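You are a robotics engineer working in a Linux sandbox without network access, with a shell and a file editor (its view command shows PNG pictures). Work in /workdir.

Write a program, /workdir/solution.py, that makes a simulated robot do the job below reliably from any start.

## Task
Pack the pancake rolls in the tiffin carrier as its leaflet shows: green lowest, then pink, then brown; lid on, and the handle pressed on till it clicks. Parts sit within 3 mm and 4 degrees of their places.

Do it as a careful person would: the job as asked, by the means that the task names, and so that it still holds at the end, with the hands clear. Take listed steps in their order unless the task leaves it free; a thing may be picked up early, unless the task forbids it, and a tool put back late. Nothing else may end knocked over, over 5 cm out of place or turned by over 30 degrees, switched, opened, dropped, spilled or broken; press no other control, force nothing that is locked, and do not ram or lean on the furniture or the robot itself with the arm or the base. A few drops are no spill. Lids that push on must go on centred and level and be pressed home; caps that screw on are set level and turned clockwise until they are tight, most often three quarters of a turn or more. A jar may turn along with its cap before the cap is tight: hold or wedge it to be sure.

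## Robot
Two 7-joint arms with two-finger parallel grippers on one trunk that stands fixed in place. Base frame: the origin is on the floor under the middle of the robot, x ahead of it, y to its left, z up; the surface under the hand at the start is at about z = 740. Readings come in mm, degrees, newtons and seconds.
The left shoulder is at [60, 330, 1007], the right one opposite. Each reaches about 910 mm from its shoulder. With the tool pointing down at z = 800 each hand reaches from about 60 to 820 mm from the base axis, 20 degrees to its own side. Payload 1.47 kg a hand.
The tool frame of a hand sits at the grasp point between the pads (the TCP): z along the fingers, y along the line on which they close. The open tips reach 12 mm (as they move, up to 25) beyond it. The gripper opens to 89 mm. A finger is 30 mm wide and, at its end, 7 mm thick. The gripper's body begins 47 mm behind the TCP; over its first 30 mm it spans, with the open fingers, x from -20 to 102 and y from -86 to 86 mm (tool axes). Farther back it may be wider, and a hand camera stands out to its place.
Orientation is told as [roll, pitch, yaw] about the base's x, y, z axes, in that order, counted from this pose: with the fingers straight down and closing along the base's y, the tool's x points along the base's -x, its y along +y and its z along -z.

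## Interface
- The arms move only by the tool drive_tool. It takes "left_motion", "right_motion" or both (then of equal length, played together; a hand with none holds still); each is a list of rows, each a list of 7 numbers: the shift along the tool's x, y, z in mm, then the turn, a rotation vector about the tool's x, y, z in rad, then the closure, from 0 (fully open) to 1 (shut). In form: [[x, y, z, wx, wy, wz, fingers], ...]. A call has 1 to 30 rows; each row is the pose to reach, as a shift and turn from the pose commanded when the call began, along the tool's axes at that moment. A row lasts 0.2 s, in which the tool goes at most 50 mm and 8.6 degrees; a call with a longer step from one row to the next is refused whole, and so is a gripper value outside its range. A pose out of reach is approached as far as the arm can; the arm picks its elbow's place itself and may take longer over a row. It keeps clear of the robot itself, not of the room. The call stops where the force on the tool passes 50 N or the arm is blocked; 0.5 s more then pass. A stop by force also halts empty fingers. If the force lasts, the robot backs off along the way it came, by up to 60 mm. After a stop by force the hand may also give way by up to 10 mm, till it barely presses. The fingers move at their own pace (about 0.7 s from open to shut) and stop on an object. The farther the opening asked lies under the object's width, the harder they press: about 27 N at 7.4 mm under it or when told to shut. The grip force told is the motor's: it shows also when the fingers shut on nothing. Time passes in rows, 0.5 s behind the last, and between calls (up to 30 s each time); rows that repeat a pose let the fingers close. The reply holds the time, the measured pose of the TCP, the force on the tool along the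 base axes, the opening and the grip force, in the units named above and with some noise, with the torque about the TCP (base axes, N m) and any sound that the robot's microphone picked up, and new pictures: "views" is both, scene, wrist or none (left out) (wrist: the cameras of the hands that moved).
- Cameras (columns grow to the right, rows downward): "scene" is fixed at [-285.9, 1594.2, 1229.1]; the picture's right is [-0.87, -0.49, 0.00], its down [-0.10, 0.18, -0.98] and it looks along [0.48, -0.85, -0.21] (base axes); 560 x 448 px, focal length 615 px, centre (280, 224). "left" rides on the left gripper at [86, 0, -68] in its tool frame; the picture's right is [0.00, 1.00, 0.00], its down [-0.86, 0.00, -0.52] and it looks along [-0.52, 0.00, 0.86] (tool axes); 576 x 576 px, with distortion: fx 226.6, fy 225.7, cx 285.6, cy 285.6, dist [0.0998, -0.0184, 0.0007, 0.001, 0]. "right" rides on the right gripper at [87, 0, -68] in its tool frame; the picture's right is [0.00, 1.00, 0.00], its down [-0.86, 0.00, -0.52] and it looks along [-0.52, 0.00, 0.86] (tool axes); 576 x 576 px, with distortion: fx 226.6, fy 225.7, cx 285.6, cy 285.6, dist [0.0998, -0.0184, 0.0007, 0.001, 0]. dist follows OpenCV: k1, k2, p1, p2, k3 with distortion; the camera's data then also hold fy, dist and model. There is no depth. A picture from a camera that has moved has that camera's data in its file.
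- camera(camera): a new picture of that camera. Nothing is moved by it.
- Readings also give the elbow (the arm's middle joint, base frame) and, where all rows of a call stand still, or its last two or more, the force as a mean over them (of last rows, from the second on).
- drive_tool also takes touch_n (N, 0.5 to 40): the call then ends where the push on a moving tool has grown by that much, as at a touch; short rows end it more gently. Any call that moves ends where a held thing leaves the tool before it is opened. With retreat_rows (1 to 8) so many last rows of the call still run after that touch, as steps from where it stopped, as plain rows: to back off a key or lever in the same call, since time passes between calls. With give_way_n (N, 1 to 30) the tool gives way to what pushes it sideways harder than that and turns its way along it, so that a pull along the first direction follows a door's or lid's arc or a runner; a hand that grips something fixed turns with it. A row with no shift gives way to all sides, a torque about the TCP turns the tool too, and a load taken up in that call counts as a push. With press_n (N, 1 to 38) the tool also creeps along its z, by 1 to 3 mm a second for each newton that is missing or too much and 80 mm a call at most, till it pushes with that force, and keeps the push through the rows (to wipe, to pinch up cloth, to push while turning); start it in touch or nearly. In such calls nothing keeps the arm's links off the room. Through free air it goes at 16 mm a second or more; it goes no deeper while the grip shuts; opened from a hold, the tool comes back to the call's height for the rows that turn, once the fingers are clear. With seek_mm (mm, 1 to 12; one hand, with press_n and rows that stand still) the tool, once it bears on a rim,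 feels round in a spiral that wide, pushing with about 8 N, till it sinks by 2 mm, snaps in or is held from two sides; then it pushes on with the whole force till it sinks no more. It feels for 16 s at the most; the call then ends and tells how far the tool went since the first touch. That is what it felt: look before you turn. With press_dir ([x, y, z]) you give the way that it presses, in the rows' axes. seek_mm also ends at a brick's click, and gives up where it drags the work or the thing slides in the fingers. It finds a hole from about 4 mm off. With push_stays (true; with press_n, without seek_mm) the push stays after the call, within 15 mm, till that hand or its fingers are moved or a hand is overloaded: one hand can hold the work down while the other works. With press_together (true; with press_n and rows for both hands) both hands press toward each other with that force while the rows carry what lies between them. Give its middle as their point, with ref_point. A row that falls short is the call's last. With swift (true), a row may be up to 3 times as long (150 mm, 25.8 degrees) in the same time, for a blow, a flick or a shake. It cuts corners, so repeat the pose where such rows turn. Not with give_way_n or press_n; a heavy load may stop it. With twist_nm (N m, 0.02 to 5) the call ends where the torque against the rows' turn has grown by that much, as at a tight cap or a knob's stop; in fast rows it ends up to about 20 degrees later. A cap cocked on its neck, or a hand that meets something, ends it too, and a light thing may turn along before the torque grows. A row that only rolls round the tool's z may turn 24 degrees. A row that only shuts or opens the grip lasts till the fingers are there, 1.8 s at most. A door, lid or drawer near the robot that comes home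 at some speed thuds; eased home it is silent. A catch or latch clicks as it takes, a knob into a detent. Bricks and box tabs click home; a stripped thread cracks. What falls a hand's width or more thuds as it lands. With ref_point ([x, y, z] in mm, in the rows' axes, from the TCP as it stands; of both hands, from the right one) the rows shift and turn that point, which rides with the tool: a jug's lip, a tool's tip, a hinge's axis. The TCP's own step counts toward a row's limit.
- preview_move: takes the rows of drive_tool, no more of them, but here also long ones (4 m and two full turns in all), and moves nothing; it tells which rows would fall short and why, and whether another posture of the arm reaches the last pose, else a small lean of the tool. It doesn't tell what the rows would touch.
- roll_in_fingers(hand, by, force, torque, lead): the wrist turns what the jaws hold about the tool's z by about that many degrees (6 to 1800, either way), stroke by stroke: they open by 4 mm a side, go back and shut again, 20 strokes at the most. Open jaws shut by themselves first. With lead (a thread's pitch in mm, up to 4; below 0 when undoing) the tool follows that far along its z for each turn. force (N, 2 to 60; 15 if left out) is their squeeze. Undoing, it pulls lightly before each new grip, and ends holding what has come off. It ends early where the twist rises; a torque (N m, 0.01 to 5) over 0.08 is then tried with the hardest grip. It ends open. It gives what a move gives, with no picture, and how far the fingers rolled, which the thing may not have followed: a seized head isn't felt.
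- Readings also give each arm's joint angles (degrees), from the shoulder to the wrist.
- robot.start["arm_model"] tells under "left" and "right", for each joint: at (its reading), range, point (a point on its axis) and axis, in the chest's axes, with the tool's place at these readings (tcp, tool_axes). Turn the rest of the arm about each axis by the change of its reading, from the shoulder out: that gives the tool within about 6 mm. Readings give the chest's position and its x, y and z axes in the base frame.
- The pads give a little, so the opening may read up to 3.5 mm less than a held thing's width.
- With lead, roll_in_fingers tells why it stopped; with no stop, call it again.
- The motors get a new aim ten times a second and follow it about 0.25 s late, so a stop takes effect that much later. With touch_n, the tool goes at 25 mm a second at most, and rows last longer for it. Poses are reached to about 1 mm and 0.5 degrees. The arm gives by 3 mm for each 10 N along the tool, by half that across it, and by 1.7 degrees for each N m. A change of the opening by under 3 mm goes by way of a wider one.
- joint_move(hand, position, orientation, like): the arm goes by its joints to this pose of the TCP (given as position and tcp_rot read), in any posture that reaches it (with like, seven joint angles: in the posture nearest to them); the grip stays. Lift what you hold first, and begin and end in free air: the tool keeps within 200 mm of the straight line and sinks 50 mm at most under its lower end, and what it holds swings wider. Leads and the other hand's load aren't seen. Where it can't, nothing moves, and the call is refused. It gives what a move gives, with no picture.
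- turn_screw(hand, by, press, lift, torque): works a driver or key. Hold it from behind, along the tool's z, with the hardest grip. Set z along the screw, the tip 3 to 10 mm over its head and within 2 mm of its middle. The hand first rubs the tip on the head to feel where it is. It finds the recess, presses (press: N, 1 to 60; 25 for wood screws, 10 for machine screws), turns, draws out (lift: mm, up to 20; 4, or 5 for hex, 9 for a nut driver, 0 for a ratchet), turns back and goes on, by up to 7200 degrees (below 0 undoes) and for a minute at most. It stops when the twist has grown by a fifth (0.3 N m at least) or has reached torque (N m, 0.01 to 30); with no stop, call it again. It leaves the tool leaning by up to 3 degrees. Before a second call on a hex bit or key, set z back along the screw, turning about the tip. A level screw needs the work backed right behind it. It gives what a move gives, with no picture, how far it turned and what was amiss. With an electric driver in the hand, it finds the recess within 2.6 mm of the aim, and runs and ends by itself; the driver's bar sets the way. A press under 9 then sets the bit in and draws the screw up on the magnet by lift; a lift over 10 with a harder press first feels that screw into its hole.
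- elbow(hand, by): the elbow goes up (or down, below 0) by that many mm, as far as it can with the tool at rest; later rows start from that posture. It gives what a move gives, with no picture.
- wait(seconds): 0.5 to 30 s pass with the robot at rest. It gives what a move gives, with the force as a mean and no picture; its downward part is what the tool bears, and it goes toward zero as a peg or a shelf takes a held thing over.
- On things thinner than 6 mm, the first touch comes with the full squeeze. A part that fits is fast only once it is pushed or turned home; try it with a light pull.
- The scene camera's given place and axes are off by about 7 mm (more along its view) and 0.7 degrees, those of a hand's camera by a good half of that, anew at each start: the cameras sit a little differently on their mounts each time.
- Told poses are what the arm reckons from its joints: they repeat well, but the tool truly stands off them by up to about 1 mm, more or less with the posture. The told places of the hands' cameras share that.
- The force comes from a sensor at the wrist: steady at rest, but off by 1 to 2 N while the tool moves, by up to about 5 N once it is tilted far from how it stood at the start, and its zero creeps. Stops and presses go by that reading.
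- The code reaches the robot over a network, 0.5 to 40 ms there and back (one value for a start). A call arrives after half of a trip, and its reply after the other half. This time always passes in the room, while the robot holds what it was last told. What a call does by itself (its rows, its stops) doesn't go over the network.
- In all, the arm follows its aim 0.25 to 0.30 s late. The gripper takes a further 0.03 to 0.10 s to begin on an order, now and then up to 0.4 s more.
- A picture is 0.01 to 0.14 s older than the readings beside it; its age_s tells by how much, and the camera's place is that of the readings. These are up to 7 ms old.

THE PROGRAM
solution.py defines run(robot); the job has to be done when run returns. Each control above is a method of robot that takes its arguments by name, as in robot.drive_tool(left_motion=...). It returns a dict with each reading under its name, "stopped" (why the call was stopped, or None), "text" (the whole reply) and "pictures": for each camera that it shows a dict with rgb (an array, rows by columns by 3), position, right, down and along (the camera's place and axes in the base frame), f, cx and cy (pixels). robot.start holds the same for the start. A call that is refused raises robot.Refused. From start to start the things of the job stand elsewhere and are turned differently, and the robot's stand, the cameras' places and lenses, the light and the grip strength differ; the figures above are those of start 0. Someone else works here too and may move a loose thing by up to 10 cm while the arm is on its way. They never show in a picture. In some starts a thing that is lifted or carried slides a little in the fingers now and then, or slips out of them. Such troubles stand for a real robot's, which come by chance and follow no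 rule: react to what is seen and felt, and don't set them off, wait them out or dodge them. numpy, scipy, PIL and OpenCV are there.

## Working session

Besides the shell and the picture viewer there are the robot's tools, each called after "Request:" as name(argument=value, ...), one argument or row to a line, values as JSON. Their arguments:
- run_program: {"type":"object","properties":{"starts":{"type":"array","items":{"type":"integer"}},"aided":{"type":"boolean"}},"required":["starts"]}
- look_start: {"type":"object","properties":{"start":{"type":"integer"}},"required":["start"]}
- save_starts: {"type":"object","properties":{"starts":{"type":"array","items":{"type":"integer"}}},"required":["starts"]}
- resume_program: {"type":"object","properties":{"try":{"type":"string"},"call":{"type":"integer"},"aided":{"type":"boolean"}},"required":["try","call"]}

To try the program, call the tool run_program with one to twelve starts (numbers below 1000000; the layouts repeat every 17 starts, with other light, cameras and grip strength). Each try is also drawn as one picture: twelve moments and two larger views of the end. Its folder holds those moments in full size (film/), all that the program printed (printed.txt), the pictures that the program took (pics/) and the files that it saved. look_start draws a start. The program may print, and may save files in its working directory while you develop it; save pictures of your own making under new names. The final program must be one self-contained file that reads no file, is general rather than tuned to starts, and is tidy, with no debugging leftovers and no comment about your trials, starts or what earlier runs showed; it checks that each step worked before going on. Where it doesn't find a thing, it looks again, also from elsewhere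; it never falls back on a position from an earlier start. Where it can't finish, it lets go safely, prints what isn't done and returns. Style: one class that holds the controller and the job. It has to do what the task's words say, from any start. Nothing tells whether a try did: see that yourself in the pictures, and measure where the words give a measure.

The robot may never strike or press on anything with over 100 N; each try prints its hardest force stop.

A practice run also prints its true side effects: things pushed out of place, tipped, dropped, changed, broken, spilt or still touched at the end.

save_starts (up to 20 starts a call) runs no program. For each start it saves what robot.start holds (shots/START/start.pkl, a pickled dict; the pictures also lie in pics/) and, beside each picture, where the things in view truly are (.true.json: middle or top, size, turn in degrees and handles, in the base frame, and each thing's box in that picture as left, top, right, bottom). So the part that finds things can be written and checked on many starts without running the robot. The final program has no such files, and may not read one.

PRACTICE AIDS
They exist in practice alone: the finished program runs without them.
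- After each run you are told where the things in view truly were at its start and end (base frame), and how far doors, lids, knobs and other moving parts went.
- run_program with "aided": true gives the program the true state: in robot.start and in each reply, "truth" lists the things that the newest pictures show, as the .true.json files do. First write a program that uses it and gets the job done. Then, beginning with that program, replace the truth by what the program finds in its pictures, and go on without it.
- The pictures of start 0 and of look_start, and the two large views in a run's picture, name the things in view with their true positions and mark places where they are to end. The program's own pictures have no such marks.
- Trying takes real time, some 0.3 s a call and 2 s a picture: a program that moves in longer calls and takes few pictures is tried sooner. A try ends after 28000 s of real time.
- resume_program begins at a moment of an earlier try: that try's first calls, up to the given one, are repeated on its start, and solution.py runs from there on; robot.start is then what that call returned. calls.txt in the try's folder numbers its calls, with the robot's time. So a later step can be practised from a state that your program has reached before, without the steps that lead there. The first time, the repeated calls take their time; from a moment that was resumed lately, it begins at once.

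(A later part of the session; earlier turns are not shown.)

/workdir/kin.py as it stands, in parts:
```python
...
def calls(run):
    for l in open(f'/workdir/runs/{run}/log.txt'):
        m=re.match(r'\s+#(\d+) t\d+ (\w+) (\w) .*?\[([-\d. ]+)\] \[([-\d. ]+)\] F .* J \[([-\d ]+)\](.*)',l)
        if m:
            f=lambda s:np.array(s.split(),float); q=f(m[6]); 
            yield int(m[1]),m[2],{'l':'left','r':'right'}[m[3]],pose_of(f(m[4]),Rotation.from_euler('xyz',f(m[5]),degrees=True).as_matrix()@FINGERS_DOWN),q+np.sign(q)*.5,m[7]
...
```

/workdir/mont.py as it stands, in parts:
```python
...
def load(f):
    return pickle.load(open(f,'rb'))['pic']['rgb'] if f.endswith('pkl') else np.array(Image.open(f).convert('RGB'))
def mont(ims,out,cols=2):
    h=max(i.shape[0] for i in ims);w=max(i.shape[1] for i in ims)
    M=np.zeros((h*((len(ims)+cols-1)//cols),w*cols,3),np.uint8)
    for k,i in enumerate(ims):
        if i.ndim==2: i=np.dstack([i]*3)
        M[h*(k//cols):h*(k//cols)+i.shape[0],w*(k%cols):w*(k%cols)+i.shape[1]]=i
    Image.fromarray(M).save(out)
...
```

```bash
cd /workdir; ls runs/053_start114; cat runs/053_start114/printed.txt; cat mont.py; cat runs/053_start114/pics/$(ls runs/053_start114/pics | grep json | tail -1); cat > seq.py <<'E'
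import sys,glob,json,os
d='runs/'+sys.argv[1]; C=[l.split() for l in open(d+'/calls.txt')]
C=[c for c in C if c and c[0].isdigit()]
F=[f for f in sorted(glob.glob(d+'/pics/*.json'),key=lambda f:int(f.split('/')[-1].split('_')[0])) if '/000_' not in f]
cams=[c for c in C if c[3]=='camera']; print(len(cams),len(F)); M={c[0]:f for c,f in zip(cams,F)}
lo,hi=int(sys.argv[2]),int(sys.argv[3]); acc=[]
for a,b in zip(C,C[1:]):
    if not lo<=int(b[0])<=hi: continue
    if b[3]=='camera':
        j=json.load(open(M[b[0]])); print('   ',' '.join(acc)); acc=[]; print('#'+b[0],b[1],os.path.basename(M[b[0]]),[round(x) for x in j['position']])
    else: acc.append(('e' if b[3]=='elbow' else '')+'%.1f'%(float(b[1])-float(a[1])))
E
python seq.py 053_start114 380 760
```

```text
calls.txt
film
film.png
pics
printed.txt
solution.py
Once more: the brown has left the hand.
The carrier is packed.
import sys,pickle,numpy as np,cv2
from PIL import Image
def load(f):
    return pickle.load(open(f,'rb'))['pic']['rgb'] if f.endswith('pkl') else np.array(Image.open(f).convert('RGB'))
def mont(ims,out,cols=2):
    h=max(i.shape[0] for i in ims);w=max(i.shape[1] for i in ims)
    M=np.zeros((h*((len(ims)+cols-1)//cols),w*cols,3),np.uint8)
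    for k,i in enumerate(ims):
        if i.ndim==2: i=np.dstack([i]*3)
        M[h*(k//cols):h*(k//cols)+i.shape[0],w*(k%cols):w*(k%cols)+i.shape[1]]=i
    Image.fromarray(M).save(out)
if __name__=='__main__': mont([load(f) for f in sys.argv[3:]],sys.argv[1],int(sys.argv[2]))
{"position": [607.5, 39.6, 1139.4], "right": [0.9999, 0.0058, 0.0157], "down": [0.0043, -0.9955, 0.0946], "along": [0.0162, -0.0945, -0.9953], "f": 226.6, "cx": 285.6, "cy": 285.6, "fy": 225.7, "dist": [0.0998, -0.0184, 0.0007, 0.001, 0], "model": "radial", "age_s": 0.033}122 122
    1.4 e1.1 2.6 e1.1 6.2
#385 747.0 432_left.json [511, -8, 924]
    3.5 2.1 2.4 1.8
#390 756.8 437_left.json [534, 4, 920]
    2.9 6.5 2.6 2.0 1.8 1.6 3.3 e1.1 1.6 e1.2 1.3 6.1
#403 788.8 451_left.json [487, -46, 892]
    3.3 1.2 1.2 1.2 1.2 1.1 1.2 1.4 6.0 1.4 2.2
#415 810.2 463_left.json [400, 40, 1080]
    2.0 e1.1 1.2
#419 814.5 468_left.json [304, -13, 1062]
    1.8 e1.2 1.2 e1.1 1.0
#425 820.9 474_left.json [580, 70, 1062]
    8.1 e1.1 3.2 6.2
#430 839.5 479_right.json [459, 45, 914]
    3.4 2.1 2.2 0.8 0.8 0.8 2.2 0.8 0.8 0.7 2.2 0.8 0.8 0.8 1.8
#446 860.5 496_right.json [458, 69, 908]
    0.8 1.2 e1.1 2.8
#451 866.4 501_right.json [610, -79, 1062]
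    e1.7 1.8 e1.0 2.5
#456 873.5 506_right.json [666, 69, 1010]
    5.1 1.8 1.6 2.1
#461 884.1 511_right.json [608, 97, 1060]
    e4.6 2.4 e1.2 1.3 e1.2 1.5 e1.2 1.0 6.9
#471 905.4 522_right.json [607, -277, 919]
    3.3 2.2 2.8 1.8
#476 915.5 527_right.json [631, -274, 916]
    3.3 e1.1 1.2 e1.2 1.2
#482 923.5 533_right.json [489, 68, 1086]
    e1.9 1.8 2.5
#486 929.8 537_right.json [666, 69, 1011]
    5.2 1.8 1.6 2.0
#491 940.4 542_right.json [609, 98, 1060]
    4.2 6.0
#494 950.6 545_right.json [424, -257, 914]
    3.5 2.1 2.4 1.8
#499 960.5 551_right.json [427, -266, 905]
    4.4
#501 965.0 553_right.json [578, -22, 1070]
    e2.1 1.6 2.5
#505 971.2 557_right.json [677, 69, 1004]
    5.6 1.7 1.9 1.4
#510 981.8 562_right.json [638, 69, 1048]
    8.0 e1.1 1.9 e1.1 2.0 e1.1 1.2
#518 998.3 570_left.json [721, 85, 1001]
    4.9 1.2 1.2 1.2 1.2 1.1 1.2 1.2 1.2 1.2 1.2 1.2 1.2 1.1 1.2 1.2 1.2 1.2 1.2 1.2 1.2 1.2 1.1 1.6 2.4 1.9 e1.0 1.5
#547 1037.7 600_left.json [579, 68, 1061]
    e2.2 2.5 e1.0 1.3
#552 1044.7 605_left.json [722, 86, 1002]
    5.2 1.2 1.1 1.3 1.1 1.2 1.2 1.2 1.2 1.2 1.2 1.2 1.1 1.2 1.2 1.2 1.2 1.2 1.2 1.1 1.2 1.8 1.6 2.4 2.0 e1.1 1.3
#580 1083.8 634_left.json [580, 69, 1062]
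    3.6 e1.1 1.3
#584 1089.9 638_left.json [722, 85, 1000]
    4.9 1.2 1.2 1.1 1.2 1.2 1.2 1.2 1.2 1.2 1.2 1.3 1.2 1.2 1.2 1.2 1.2 1.1 1.2 1.6 2.4 e1.1 1.8 e1.1 1.4
#610 1125.7 665_left.json [580, 72, 1062]
    e2.3 1.1
#613 1129.2 668_left.json [609, 101, 1062]
    5.7 e1.1 1.0 1.3
#618 1138.3 673_left.json [694, 69, 1013]
    5.1 1.2 1.2 1.2 1.2 1.2 1.1 1.2 1.2 1.2 1.2 1.2 1.2 1.1 1.2 1.2 1.2 1.2 1.2 1.2 1.8 2.4 1.2
#642 1171.4 697_left.json [670, 72, 1050]
    2.3
#644 1173.7 700_left.json [670, 72, 1050]
    5.8 1.1
#647 1180.7 703_left.json [695, 66, 1017]
    4.9 1.2 1.2 1.2 1.1 1.2 1.2 1.2 1.2 1.2 1.2 1.2 1.2 1.2 1.2 1.2 1.1 1.2 1.2 1.2 1.8 2.4 1.4
#671 1213.9 727_left.json [670, 71, 1050]
    2.4 1.1
#674 1217.5 730_left.json [695, 73, 1018]
    5.1 1.2 1.1 1.2 1.2 1.2 1.2 1.2 1.2 1.2 1.2 1.2 1.1 1.2 1.2 1.8 2.4 1.5
#693 1244.9 750_left.json [670, 71, 1050]
    2.2
#695 1247.1 752_left.json [670, 71, 1049]
    2.1
#697 1249.2 754_left.json [669, 72, 1049]
    4.6 e1.0 5.2
#701 1260.0 758_left.json [739, 498, 938]
    3.9 1.8 1.8
#705 1267.5 762_left.json [747, 514, 928]
    5.0
#707 1272.5 764_left.json [457, 104, 1103]
    e2.2 1.1 e1.1 1.6
#712 1278.5 769_left.json [666, 88, 1070]
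    3.3 3.0 2.5 1.8 1.6 1.4
#719 1292.1 776_left.json [609, 73, 1080]
    1.8
#721 1293.9 778_left.json [609, 72, 1081]
    3.0 e1.1 3.6 1.4 e1.2 1.3 e1.2 1.1 e1.0 2.2 4.5
#733 1315.5 791_right.json [729, -196, 966]
    3.7 2.0 1.7
#737 1323.0 795_right.json [730, -171, 961]
    2.9
#739 1325.9 797_right.json [639, -48, 1129]
    2.5
#741 1328.4 799_right.json [606, 114, 1101]
    2.9 1.2 3.0 4.6 3.0 1.8 1.8 1.2
#750 1347.9 808_right.json [608, 40, 1139]
```

```bash
cd /workdir && cat > mv.py <<'E'
import sys,glob,cv2,numpy as np
from mont import *
d='runs/'+sys.argv[1]+'/pics/'; ims=[]
F=[f for f in sorted(glob.glob(d+'*.png'),key=lambda f:int(f.split('/')[-1].split('_')[0])) if int(sys.argv[2])<=int(f.split('/')[-1].split('_')[0])<=int(sys.argv[3])]
for f in F:
    im=np.ascontiguousarray(np.clip(load(f)[60:460,88:488]*1.25,0,255).astype(np.uint8)); cv2.putText(im,f.split('/')[-1][:-4],(5,18),0,.6,(255,255,0),2); ims.append(im)
mont(ims,sys.argv[4],4)
E
python mv.py 053_start114 432 511 /tmp/a.png; python seq.py 053_start119 400 700; python seq.py 053_start121 300 640
```

```text
117 117
    
#400 716.1 446_right.json [493, 60, 1059]
    e1.7 1.0
#403 718.8 449_right.json [493, 60, 1060]
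    4.7 2.8 e1.0 5.4
#408 732.7 455_left.json [692, 353, 939]
    4.5 1.7 1.8
#412 740.7 459_left.json [706, 368, 932]
    2.8 e1.1 3.5
#416 748.1 463_left.json [425, 90, 1074]
    e1.5 0.9 e1.0 1.4
#421 752.9 468_left.json [556, 9, 1074]
    2.5 2.3 4.6 1.7 1.5 1.7 1.6 1.8
#430 770.6 477_left.json [486, 59, 1058]
    1.5
#432 772.1 480_left.json [487, 57, 1059]
    2.0 1.7
#435 775.8 483_left.json [420, 16, 1029]
    3.6 1.8 1.9 1.1 1.0 1.7 1.8 1.7
#444 790.4 492_left.json [485, 58, 1061]
    1.9 1.6
#447 793.9 495_left.json [420, 16, 1030]
    3.7 2.0 1.7 1.3 1.1 1.7 1.6 1.7
#456 808.7 504_left.json [485, 59, 1061]
    1.7
#458 810.4 506_left.json [484, 58, 1060]
    7.5 e1.0 2.4 e1.1 1.9 e1.1 0.9 6.0
#467 832.4 516_right.json [612, -358, 920]
    3.6 2.2 2.3 1.7
#472 842.3 521_right.json [635, -350, 915]
    3.4
#474 845.7 523_right.json [490, -90, 1061]
    e1.4 1.8 2.4
#478 851.3 527_right.json [548, 67, 1010]
    4.8 1.7 1.6 1.5
#483 861.0 533_right.json [492, 33, 1061]
    7.8 e1.0 2.1 e1.2 1.1 e1.0 2.3 6.2
#492 883.7 542_left.json [658, 44, 918]
    3.7 2.1 2.3 1.8
#497 893.6 547_left.json [640, 27, 913]
    4.3 e1.0 1.1 e1.1 1.2
#503 902.3 553_left.json [486, -29, 1069]
    2.3 e1.1 2.5
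#507 908.2 558_left.json [542, 63, 1013]
    5.1 1.8 1.7 1.6 e1.1 0.9
#514 920.4 565_left.json [486, 29, 1061]
    4.3 e1.1 0.9 e1.1 1.3 e1.1 0.9 e1.0 1.0 e1.0 1.5 5.8
#527 941.5 578_right.json [738, -381, 913]
    3.6 2.1 2.4 2.7
#532 952.3 583_right.json [746, -378, 904]
    0.8 0.7 0.7 3.5
#537 958.0 589_right.json [693, -423, 1079]
    2.6
#539 960.6 591_right.json [809, -459, 1059]
    e7.2 2.5 5.9
#543 976.2 595_right.json [787, -404, 898]
    3.3 2.1 2.4 1.7
#548 985.7 600_right.json [786, -406, 889]
    3.2 e1.1 2.1 e1.0 1.0 6.4 2.6 1.9 1.5 1.8 4.6 e1.0 6.1
#562 1020.0 615_right.json [360, 27, 890]
    3.2 1.1 1.2 1.1 1.2 1.1 1.1 1.2 1.3 6.0 1.3 e1.1 2.1
#576 1043.0 629_right.json [371, -95, 1079]
    2.8
#578 1045.8 631_right.json [280, -39, 1059]
    e1.2 1.1 e1.2 0.9 e1.0 0.9
#585 1052.1 638_right.json [457, 34, 1060]
    3.5 e1.1 2.3 e1.0 5.7
#591 1065.7 644_right.json [461, -97, 900]
    3.4 2.2 1.7 2.1 0.8 0.7 0.7 1.7 2.2 0.7 0.7 0.8 1.5 2.1 0.8 0.7 0.7 1.8
#610 1091.0 664_right.json [460, -97, 889]
    0.7 0.8 0.7 e1.3 2.0 e1.1 1.3
#618 1098.9 672_right.json [372, 63, 1091]
    e1.9 1.1 e1.1 1.5 2.4
#624 1106.9 678_right.json [576, 69, 989]
    0.8 0.7 5.3 1.8 1.7 2.2
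#631 1119.4 685_right.json [491, 91, 1061]
    1.8
#633 1121.2 687_right.json [493, 91, 1059]
    4.6 e1.0 1.0 1.1 e1.2 1.1 e1.1 1.7 5.2
#643 1139.2 698_left.json [758, 473, 937]
    3.8 1.7 1.8
#647 1146.5 702_left.json [774, 478, 928]
    3.7 e1.0 3.2
#651 1154.4 706_left.json [335, 180, 1103]
    1.8 e1.0 1.2 e1.0 1.8 e1.0 2.0
#659 1164.2 714_left.json [540, 85, 1070]
    2.4 3.0 2.6 1.8 1.7 1.4
#666 1177.1 721_left.json [486, 60, 1080]
    1.7
#668 1178.8 723_left.json [486, 60, 1080]
    3.9 1.1 e1.2 1.2 e1.1 1.1 e1.0 2.0 4.1
#678 1195.5 734_right.json [728, -166, 960]
    3.5 1.8 1.7
#682 1202.5 738_right.json [730, -151, 952]
    3.3 e1.2 1.9
#686 1208.9 742_right.json [365, 4, 1140]
    e1.8 1.8
#689 1212.5 745_right.json [475, 126, 1093]
    2.7 1.1 2.9 4.4 1.7 2.1 1.8 1.1
#698 1230.3 754_right.json [486, 66, 1140]
142 142
    e1.0 1.0 6.4 2.5 1.9 1.7 1.6 3.4 e1.1 1.5 e1.1 1.3 e1.1 6.0
#314 557.4 355_right.json [488, -69, 886]
    3.6
#316 561.0 357_right.json [370, -120, 1079]
    2.5
#318 563.5 359_right.json [360, 0, 1061]
    e1.1 0.9 e1.0 1.7
#323 568.2 364_right.json [588, 66, 1060]
    3.3 e1.0 1.5 e1.0 1.7 e1.0 1.1 5.7
#332 584.5 373_right.json [400, -107, 914]
    3.6 2.1 2.3 1.7
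#337 594.2 379_right.json [405, -116, 904]
    3.3
#339 597.5 381_right.json [591, 96, 1056]
    1.7 6.0
#342 605.2 384_right.json [659, 61, 915]
    4.8 1.7 1.7 1.9
#347 615.3 389_right.json [588, 65, 1048]
    1.6
#349 616.9 391_right.json [588, 65, 1048]
    3.3 e1.1 3.7 2.5 5.3
#355 632.8 398_left.json [619, 437, 939]
    4.5 1.7 1.7
#359 640.7 402_left.json [632, 451, 931]
    3.3 e1.0 3.4
#363 648.4 406_left.json [618, 126, 1076]
    1.9 e1.0 0.9
#367 652.2 410_left.json [522, 16, 1075]
    2.7 2.3 2.9 1.1 1.1 2.7 1.2 1.1 2.8 1.1 1.1 2.3 1.1 1.2 2.4 1.1 2.4
#385 682.8 429_left.json [520, 16, 1073]
    2.5
#387 685.3 431_left.json [622, 127, 1074]
    2.3
#389 687.6 433_left.json [520, 14, 1073]
    2.6 2.3 4.7 3.6 2.2 1.7 1.7 2.0
#398 708.4 443_left.json [589, 67, 1060]
    1.5
#400 709.9 445_left.json [590, 66, 1061]
    10.5 e1.0 0.9 e1.0 0.9 e1.1 1.3 e1.0 0.9 6.3
#411 734.8 457_left.json [430, -42, 922]
    3.4 2.1 1.6 2.1 0.7 0.7 0.7 1.6 2.1 0.7 0.7 0.7 1.8 2.1 0.7 1.7
#428 758.3 474_left.json [450, -25, 918]
    0.7 0.7 0.7 2.5
#433 762.9 479_left.json [397, -7, 1081]
    2.6
#435 765.5 482_left.json [431, -100, 1080]
    2.5
#437 768.0 484_left.json [366, -7, 1062]
    2.6 e1.0 1.4 1.6 e1.1 2.1 6.0
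#445 783.8 492_right.json [411, -54, 892]
    3.2 1.1 1.1 1.2 1.1 1.1 1.1 1.1 1.1 1.3 6.0 1.3 4.0
#459 808.5 507_right.json [394, -4, 1079]
    2.1
#461 810.6 509_right.json [431, -100, 1080]
    2.2
#463 812.8 511_right.json [367, -15, 1060]
    e1.1 1.2 e1.0 1.6
#468 817.7 516_right.json [591, 66, 1060]
    9.3 e1.1 3.9 6.2
#473 838.2 521_right.json [566, -136, 924]
    3.5 2.1 2.1 0.7 0.7 0.8 2.1 0.7 0.7 0.7 2.1 0.8 0.7 0.7 1.7 1.1 2.2
#491 861.6 540_right.json [542, -180, 1079]
    e1.7 1.7
#494 865.0 543_right.json [670, -154, 1032]
    e1.1 2.5
#497 868.6 546_right.json [588, 67, 1060]
    11.6 e1.0 2.1 e1.1 1.5 e1.1 4.4 6.1
#506 897.5 556_left.json [615, -227, 925]
    3.7 2.1 1.6 2.1 0.7 0.7 0.7 2.4 1.7
#516 913.2 566_left.json [642, -240, 922]
    3.7
#518 916.9 568_left.json [562, 99, 1069]
    e1.6 1.4 4.2
#522 924.1 572_left.json [636, 65, 974]
    5.1 1.8 1.7 1.9
#527 934.6 577_left.json [591, 68, 1061]
    8.1 3.9 e1.1 6.3
#532 954.0 583_right.json [649, -473, 920]
    3.4 2.1 2.3 1.8
#537 963.6 588_right.json [637, -500, 917]
    3.3 e1.0 1.9
#541 969.8 592_right.json [559, 37, 1068]
    2.2 4.2
#544 976.3 595_right.json [635, 65, 972]
    5.4 1.8 1.5 2.0
#549 987.0 600_right.json [588, 67, 1061]
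    2.6 e1.1 3.1 2.6 e1.0 1.3 5.7
#557 1004.4 609_left.json [454, 5, 915]
    3.6 2.1 2.2 0.7 0.7 0.7 2.1 0.7 0.8 0.7 2.1 1.7
#570 1022.5 622_left.json [463, 6, 905]
    2.8
#572 1025.3 624_left.json [590, -22, 1056]
    2.5 4.3
#575 1032.1 627_left.json [660, 62, 960]
    0.8 6.1 1.7 1.5 1.8
#581 1044.0 633_left.json [592, 67, 1050]
    e5.8 1.3 2.8
#585 1053.9 638_left.json [678, 63, 972]
    5.2 1.1 1.1 1.1 1.1 1.1 1.2 1.1 1.1 1.1 1.1 1.1 1.2 1.1 1.1 1.1 1.1 1.2 1.1 1.1 1.7 2.3 1.8
#609 1086.1 662_left.json [591, 68, 1061]
    1.9
#611 1088.0 664_left.json [592, 68, 1062]
    2.0
#613 1090.0 666_left.json [590, 67, 1062]
    4.3 e1.0 5.2
#617 1100.5 670_left.json [693, 356, 939]
    4.8 2.0 1.7
#621 1109.0 675_left.json [708, 369, 931]
    3.2 e1.1 1.1 e1.0 2.0 e1.0 1.7
#629 1120.1 683_left.json [531, 97, 1076]
    2.5
#631 1122.6 685_left.json [652, 6, 1071]
    3.1 2.3 4.5 1.8 2.4 1.7 1.5 1.8
#640 1141.7 694_left.json [590, 67, 1060]
```

View /tmp/a.png

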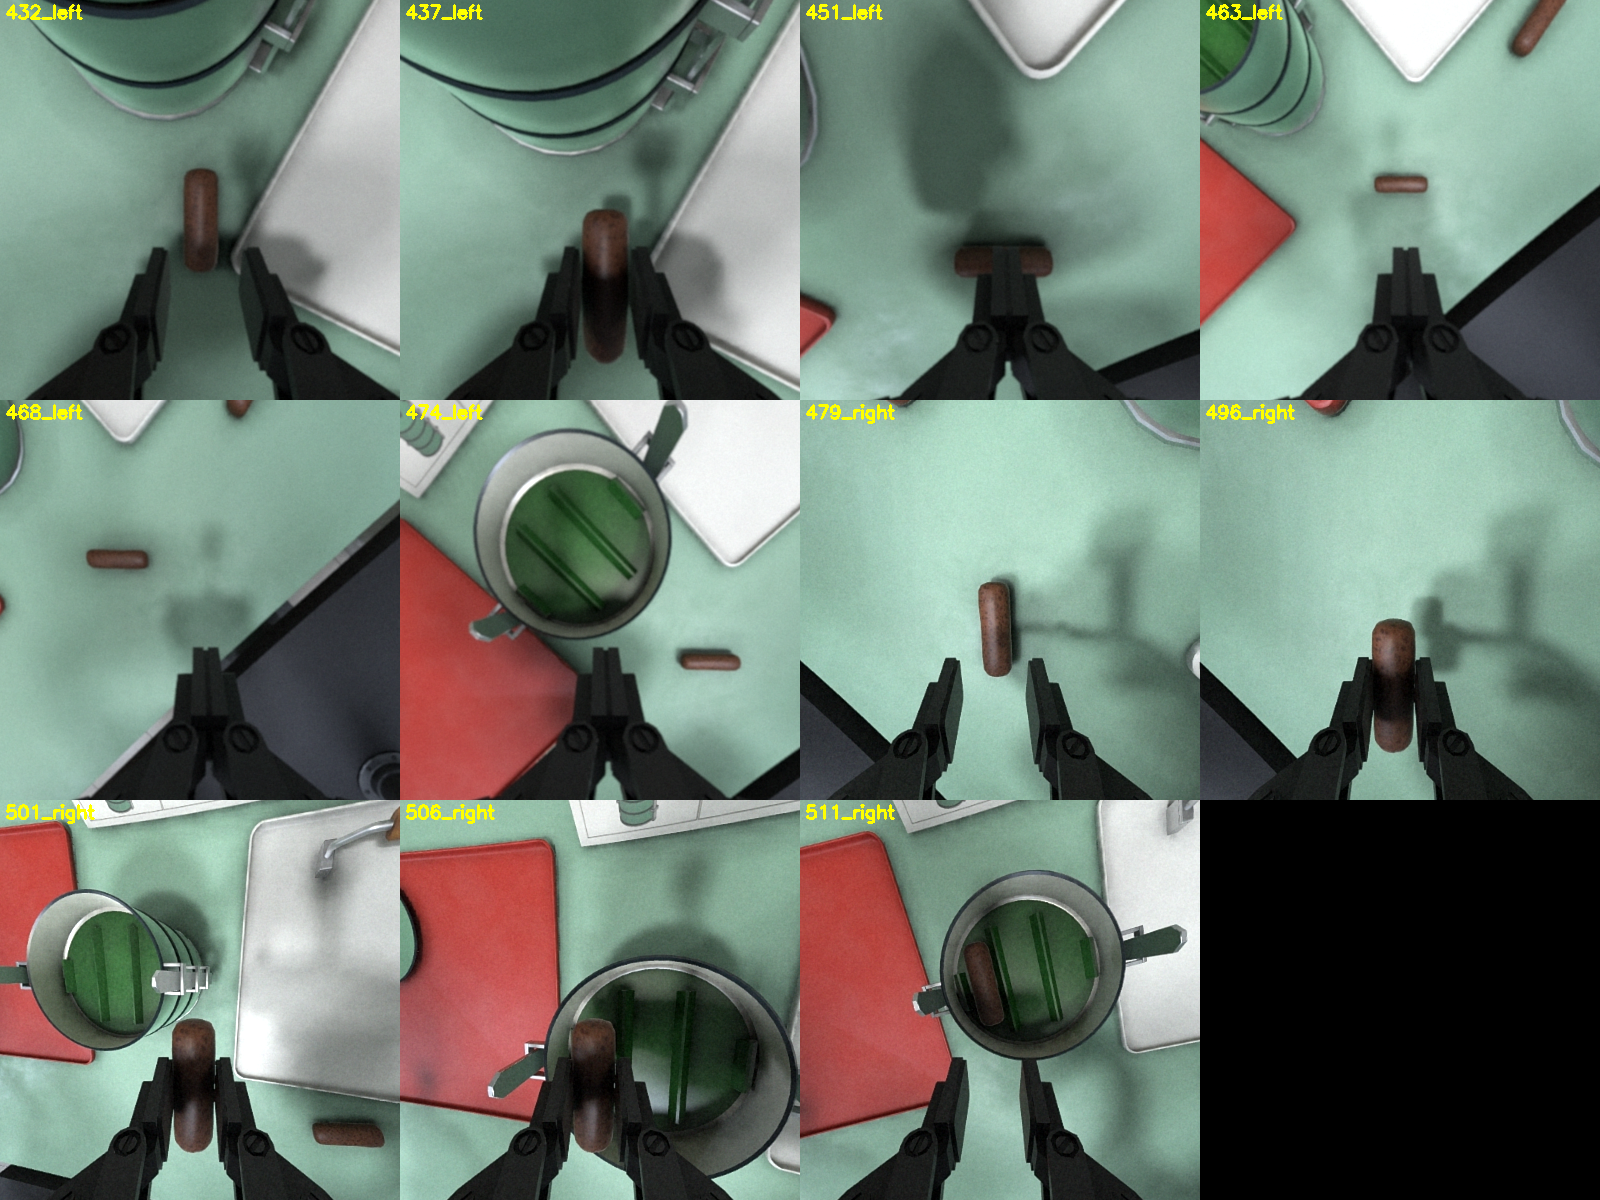

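```bash
cd /workdir && python mv.py 053_start121 457 566 /tmp/a.png; cat gt3.py; ls x*.py; cat x6.py; for r in 052_start86 052_start92; do grep -A24 '> stroke' runs/$r/log.txt | grep -E "touch_n|stroke|drive . 3 " | sed 's/J \[.*\] *\(\[.*\)\?$/\1/' | cut -c1-170; done
```

```text
"""closing sequences on rolls"""
import re,sys,glob,numpy as np
for run in sorted(glob.glob('runs/'+sys.argv[1])):
    L=open(run+'/log.txt').read().split('\n'); out=[]
    for i,l in enumerate(L):
        m=re.match(r'> pick_up (green|pink|brown) (\w)\w+\s+\[([^]]*)\]',l)
        if not m: continue
        c=np.array(m[3].split(),float); seq=[]; seen=False
        for k in L[i+1:]:
            if 'LOOK' in k:
                if seen: break
                seen=True
            g=re.search(r'#(\d+) t\d+ drive \w (\d+) .* w ([\d.]+) ([\d.]+)',k)
            if g and seen and float(g[3])<28 and g[2]!='1': seq.append('%s/%s%s'%(g[3],g[4],'!' if 'left the tool' in k else ''))
        if len(sys.argv)>2 or len(seq)>2 or '!' in ''.join(seq): out.append('%s%s(%d,%d|%d,%d) %s'%(m[1][:2],m[2],*c[:2],*c[4:].round(),' '.join(seq)))
    if out: print(run[5:],'; '.join(out))
x1.py
x2.py
x3.py
x4.py
x5.py
x6.py
x7.py

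def _rows(p,openings,mv=0):
    p.state=p.robot.drive_tool(**{p.hand+'_motion':[[mv*(i+1),0,0,0,0,0,1-o/89] for i,o in enumerate(openings)]}); p.opening[p.hand]=openings[-1]
    return p.state['stopped']
def _pack(p):
    p.survey()
    S={'F':(36,26.0,8,0),'G':(29.2,25.6,8,0),'H':(28.4,25.0,8,0),'I':(28,24.4,8,.3),'J':(28,24.4,1,0),'K':(28,24.4,1,1.),'M':(28,23.4,8,0),'N':(36,25.6,8,0),'O':(26.5,24.4,8,0)}
    rolls=sorted([t for t in p.things if t.kind in LAYERS and t.pose is not None],key=lambda t:-t.pose[1,3])
    k=int(abs(p.robot.start['left_position'][0]*10))
    for i,roll in enumerate(rolls):
        name=list(S)[(i+k)%9]; pre,tg,n,mv=S[name]
        def close_on(th):
            out=[]; rd=lambda: '%.1f/%.1f'%(p.reading('grip_width'),p.reading('grip_force'))
            for j in range(8):
                _rows(p,[pre]*3); t=p.state['time']
                st=_rows(p,[tg]*n,mv*(-1)**j); s=rd()+('!' if st else '')+'(%.1f)'%(p.state['time']-t)
                if n==1: p.state=p.robot.wait(seconds=1.5); s+=rd()+('!' if p.state['stopped'] else '')
                out.append(s)
            _rows(p,[36]*2)
            _log('RES',name,S[name],' '.join(out)); p.move(backed_off(p.tool,60)); raise RuntimeError('done')
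        p.close_on=close_on
        c,h,g=p.takes(roll)[0]
        try:
            if c<9: p.pick_up(roll,h,g,None)
        except RuntimeError: pass
    p.park()
Dev.pack=_pack
> stroke pink  
     #294 t578 drive r 7 {'touch_n': 3} [ 677.8 -179.9  835.5] [   5.2   12.1 -105.2] F [-0.3  0.  -0.5] w 35.6 0.0 
     #296 t581 drive r 13 {'touch_n': 3} [ 686.6 -168.9  777.5] [   4.9   11.7 -104.2] F [-0.1  0.4 -0.3] w 35.6 0.1 
     #302 t598 drive r 7 {'touch_n': 3} [374.3 137.8 823.3] [ 5.6 11.8 -4.9] F [-0.2  0.2 -0.5] w 24.4 1.8 
     #303 t601 drive r 10 {'touch_n': 4} [373.3 138.2 781.2] [ 4.8 11.9 -4.6] F [-0.1  0.2 -0.6] w 24.4 1.3 
     #304 t603 drive r 7 {'touch_n': 2} [373.9 137.8 773.6] [ 5.2 12.2 -5. ] F [0.  0.8 0. ] w 24.8 2.5 
> stroke pink  
     #317 t630 drive l 7 {'touch_n': 3} [365.9 103.5 825.1] [  0.1   0.1 -96. ] F [ 0.5  0.7 -0.2] w 0.0 23.0 
     #319 t633 drive l 13 {'touch_n': 3} [367.2 103.8 767.3] [ -0.3  -0.2 -95.6] F [ 0.   1.  -0.6] w 0.0 22.8 
     #320 t634 drive l 3  [367.1 103.9 767.3] [ -0.3  -0.2 -95.6] F [-0.1  0.6 -0.1] w 0.0 22.3 
     #321 t635 drive l 3  [367.1 103.9 767.3] [ -0.3  -0.2 -95.6] F [-0.1  0.5 -0.2] w 0.0 22.7 
     #322 t636 drive l 3  [367.1 103.9 765.8] [ -0.3  -0.2 -95.6] F [ 0.2  0.6 -0.5] w 0.0 23.0 
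     #323 t637 drive l 3  [367.4 104.  764.9] [ -0.3  -0.2 -95.6] F [ 0.1  0.5 -0.2] w 0.0 23.1 
     #324 t638 drive l 3  [367.4 104.  764.9] [ -0.3  -0.2 -95.6] F [ 0.   0.5 -0.1] w 0.0 22.4 
     #325 t640 drive l 3  [366.2 103.4 764.8] [ -0.3  -0.2 -95.6] F [ 0.3  0.5 -0.2] w 0.0 22.9 
     #326 t641 drive l 3  [367.9 103.3 764.3] [ -0.4  -0.1 -95.5] F [-2.1  1.4  3.6] w 0.0 22.3 
     #328 t648 drive l 27 {'touch_n': 5} [375.7 179.1 788.5] [ -0.3  -0.2 -95.6] F [0.2 0.5 0. ] w 0.0 23.1 
> stroke brown  
     #422 t824 drive r 7 {'touch_n': 3} [ 445.9 -287.2  824.5] [  -0.1    0.1 -107.9] F [-0.5  0.4  0. ] w 0.0 23.1 
     #424 t828 drive r 13 {'touch_n': 3} [ 445.5 -287.3  767.7] [  -0.1    0.1 -107.9] F [-0.5  0.5  0.1] w 0.0 22.5 
     #425 t829 drive r 3  [ 445.4 -287.3  767.7] [  -0.1    0.1 -107.9] F [-0.4  0.4  0.1] w 0.0 23.2 
     #426 t830 drive r 3  [ 445.4 -287.5  766.7] [  -0.1    0.1 -107.9] F [0.  0.5 0.1] w 0.0 23.3 
     #427 t831 drive r 3  [ 445.4 -287.5  766.7] [  -0.1    0.1 -107.9] F [-0.1  0.5  0. ] w 0.0 22.7 
     #428 t832 drive r 3  [ 445.2 -287.5  765.8] [  -0.1    0.1 -107.9] F [-0.3  0.4  0.2] w 0.0 22.5 
     #429 t833 drive r 3  [ 445.2 -287.4  765.8] [  -0.1    0.1 -107.9] F [-0.4  0.6  0.3] w 0.0 23.1 
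     #430 t835 drive r 3  [ 446.1 -286.9  764.6] [  -0.1    0.1 -107.9] F [-0.4  0.4  0.4] w 0.0 22.7 
     #431 t836 drive r 3  [ 445.9 -287.2  764.5] [   0.     0.1 -107.8] F [0.6 1.8 2.6] w 0.0 22.4 
     #433 t843 drive r 27 {'touch_n': 5} [ 422.8 -359.8  789.5] [  -0.1    0.1 -107.9] F [-0.5  0.6  0.2] w 0.0 22.6 
> stroke pink  
     #371 t680 drive r 7 {'touch_n': 3} [ 676.8 -157.9  828.9] [ 0.   0.  91.7] F [-0.5 -0.1 -0.3] w 0.0 23.2 
     #373 t684 drive r 13 {'touch_n': 3} [ 676.6 -157.8  771.5] [ 0.   0.  91.7] F [-0.5  0.1 -0.2] w 0.0 22.0 
     #374 t685 drive r 3  [ 676.7 -157.7  771.7] [ 0.   0.  91.8] F [-0.6  0.1  0.1] w 0.0 22.0 
     #375 t686 drive r 3  [ 676.9 -157.6  770.7] [ 0.   0.  91.7] F [-0.6  0.   0.2] w 0.0 23.7 
     #376 t687 drive r 3  [ 676.9 -157.6  770.7] [ 0.   0.  91.7] F [-0.4 -0.1  0. ] w 0.0 22.7 
     #377 t688 drive r 3  [ 675.9 -157.9  769.9] [ 0.   0.  91.8] F [-0.4 -0.4  0.4] w 0.0 22.5 
     #378 t689 drive r 3  [ 676.9 -157.8  768.7] [ 0.   0.  91.8] F [-0.5 -0.2  0.1] w 0.0 23.0 
     #379 t690 drive r 3  [ 676.9 -157.8  768.8] [ 0.   0.  91.7] F [-0.8 -0.3 -0.1] w 0.0 22.6 
     #380 t691 drive r 3  [ 676.1 -158.   768.4] [ 0.   0.  91.7] F [ 0.1 -0.1  1.9] w 0.0 21.9 
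     #382 t699 drive r 27 {'touch_n': 5} [ 678.6 -234.   793. ] [ 0.   0.  91.7] F [-0.6  0.   0. ] w 0.0 21.7 
```

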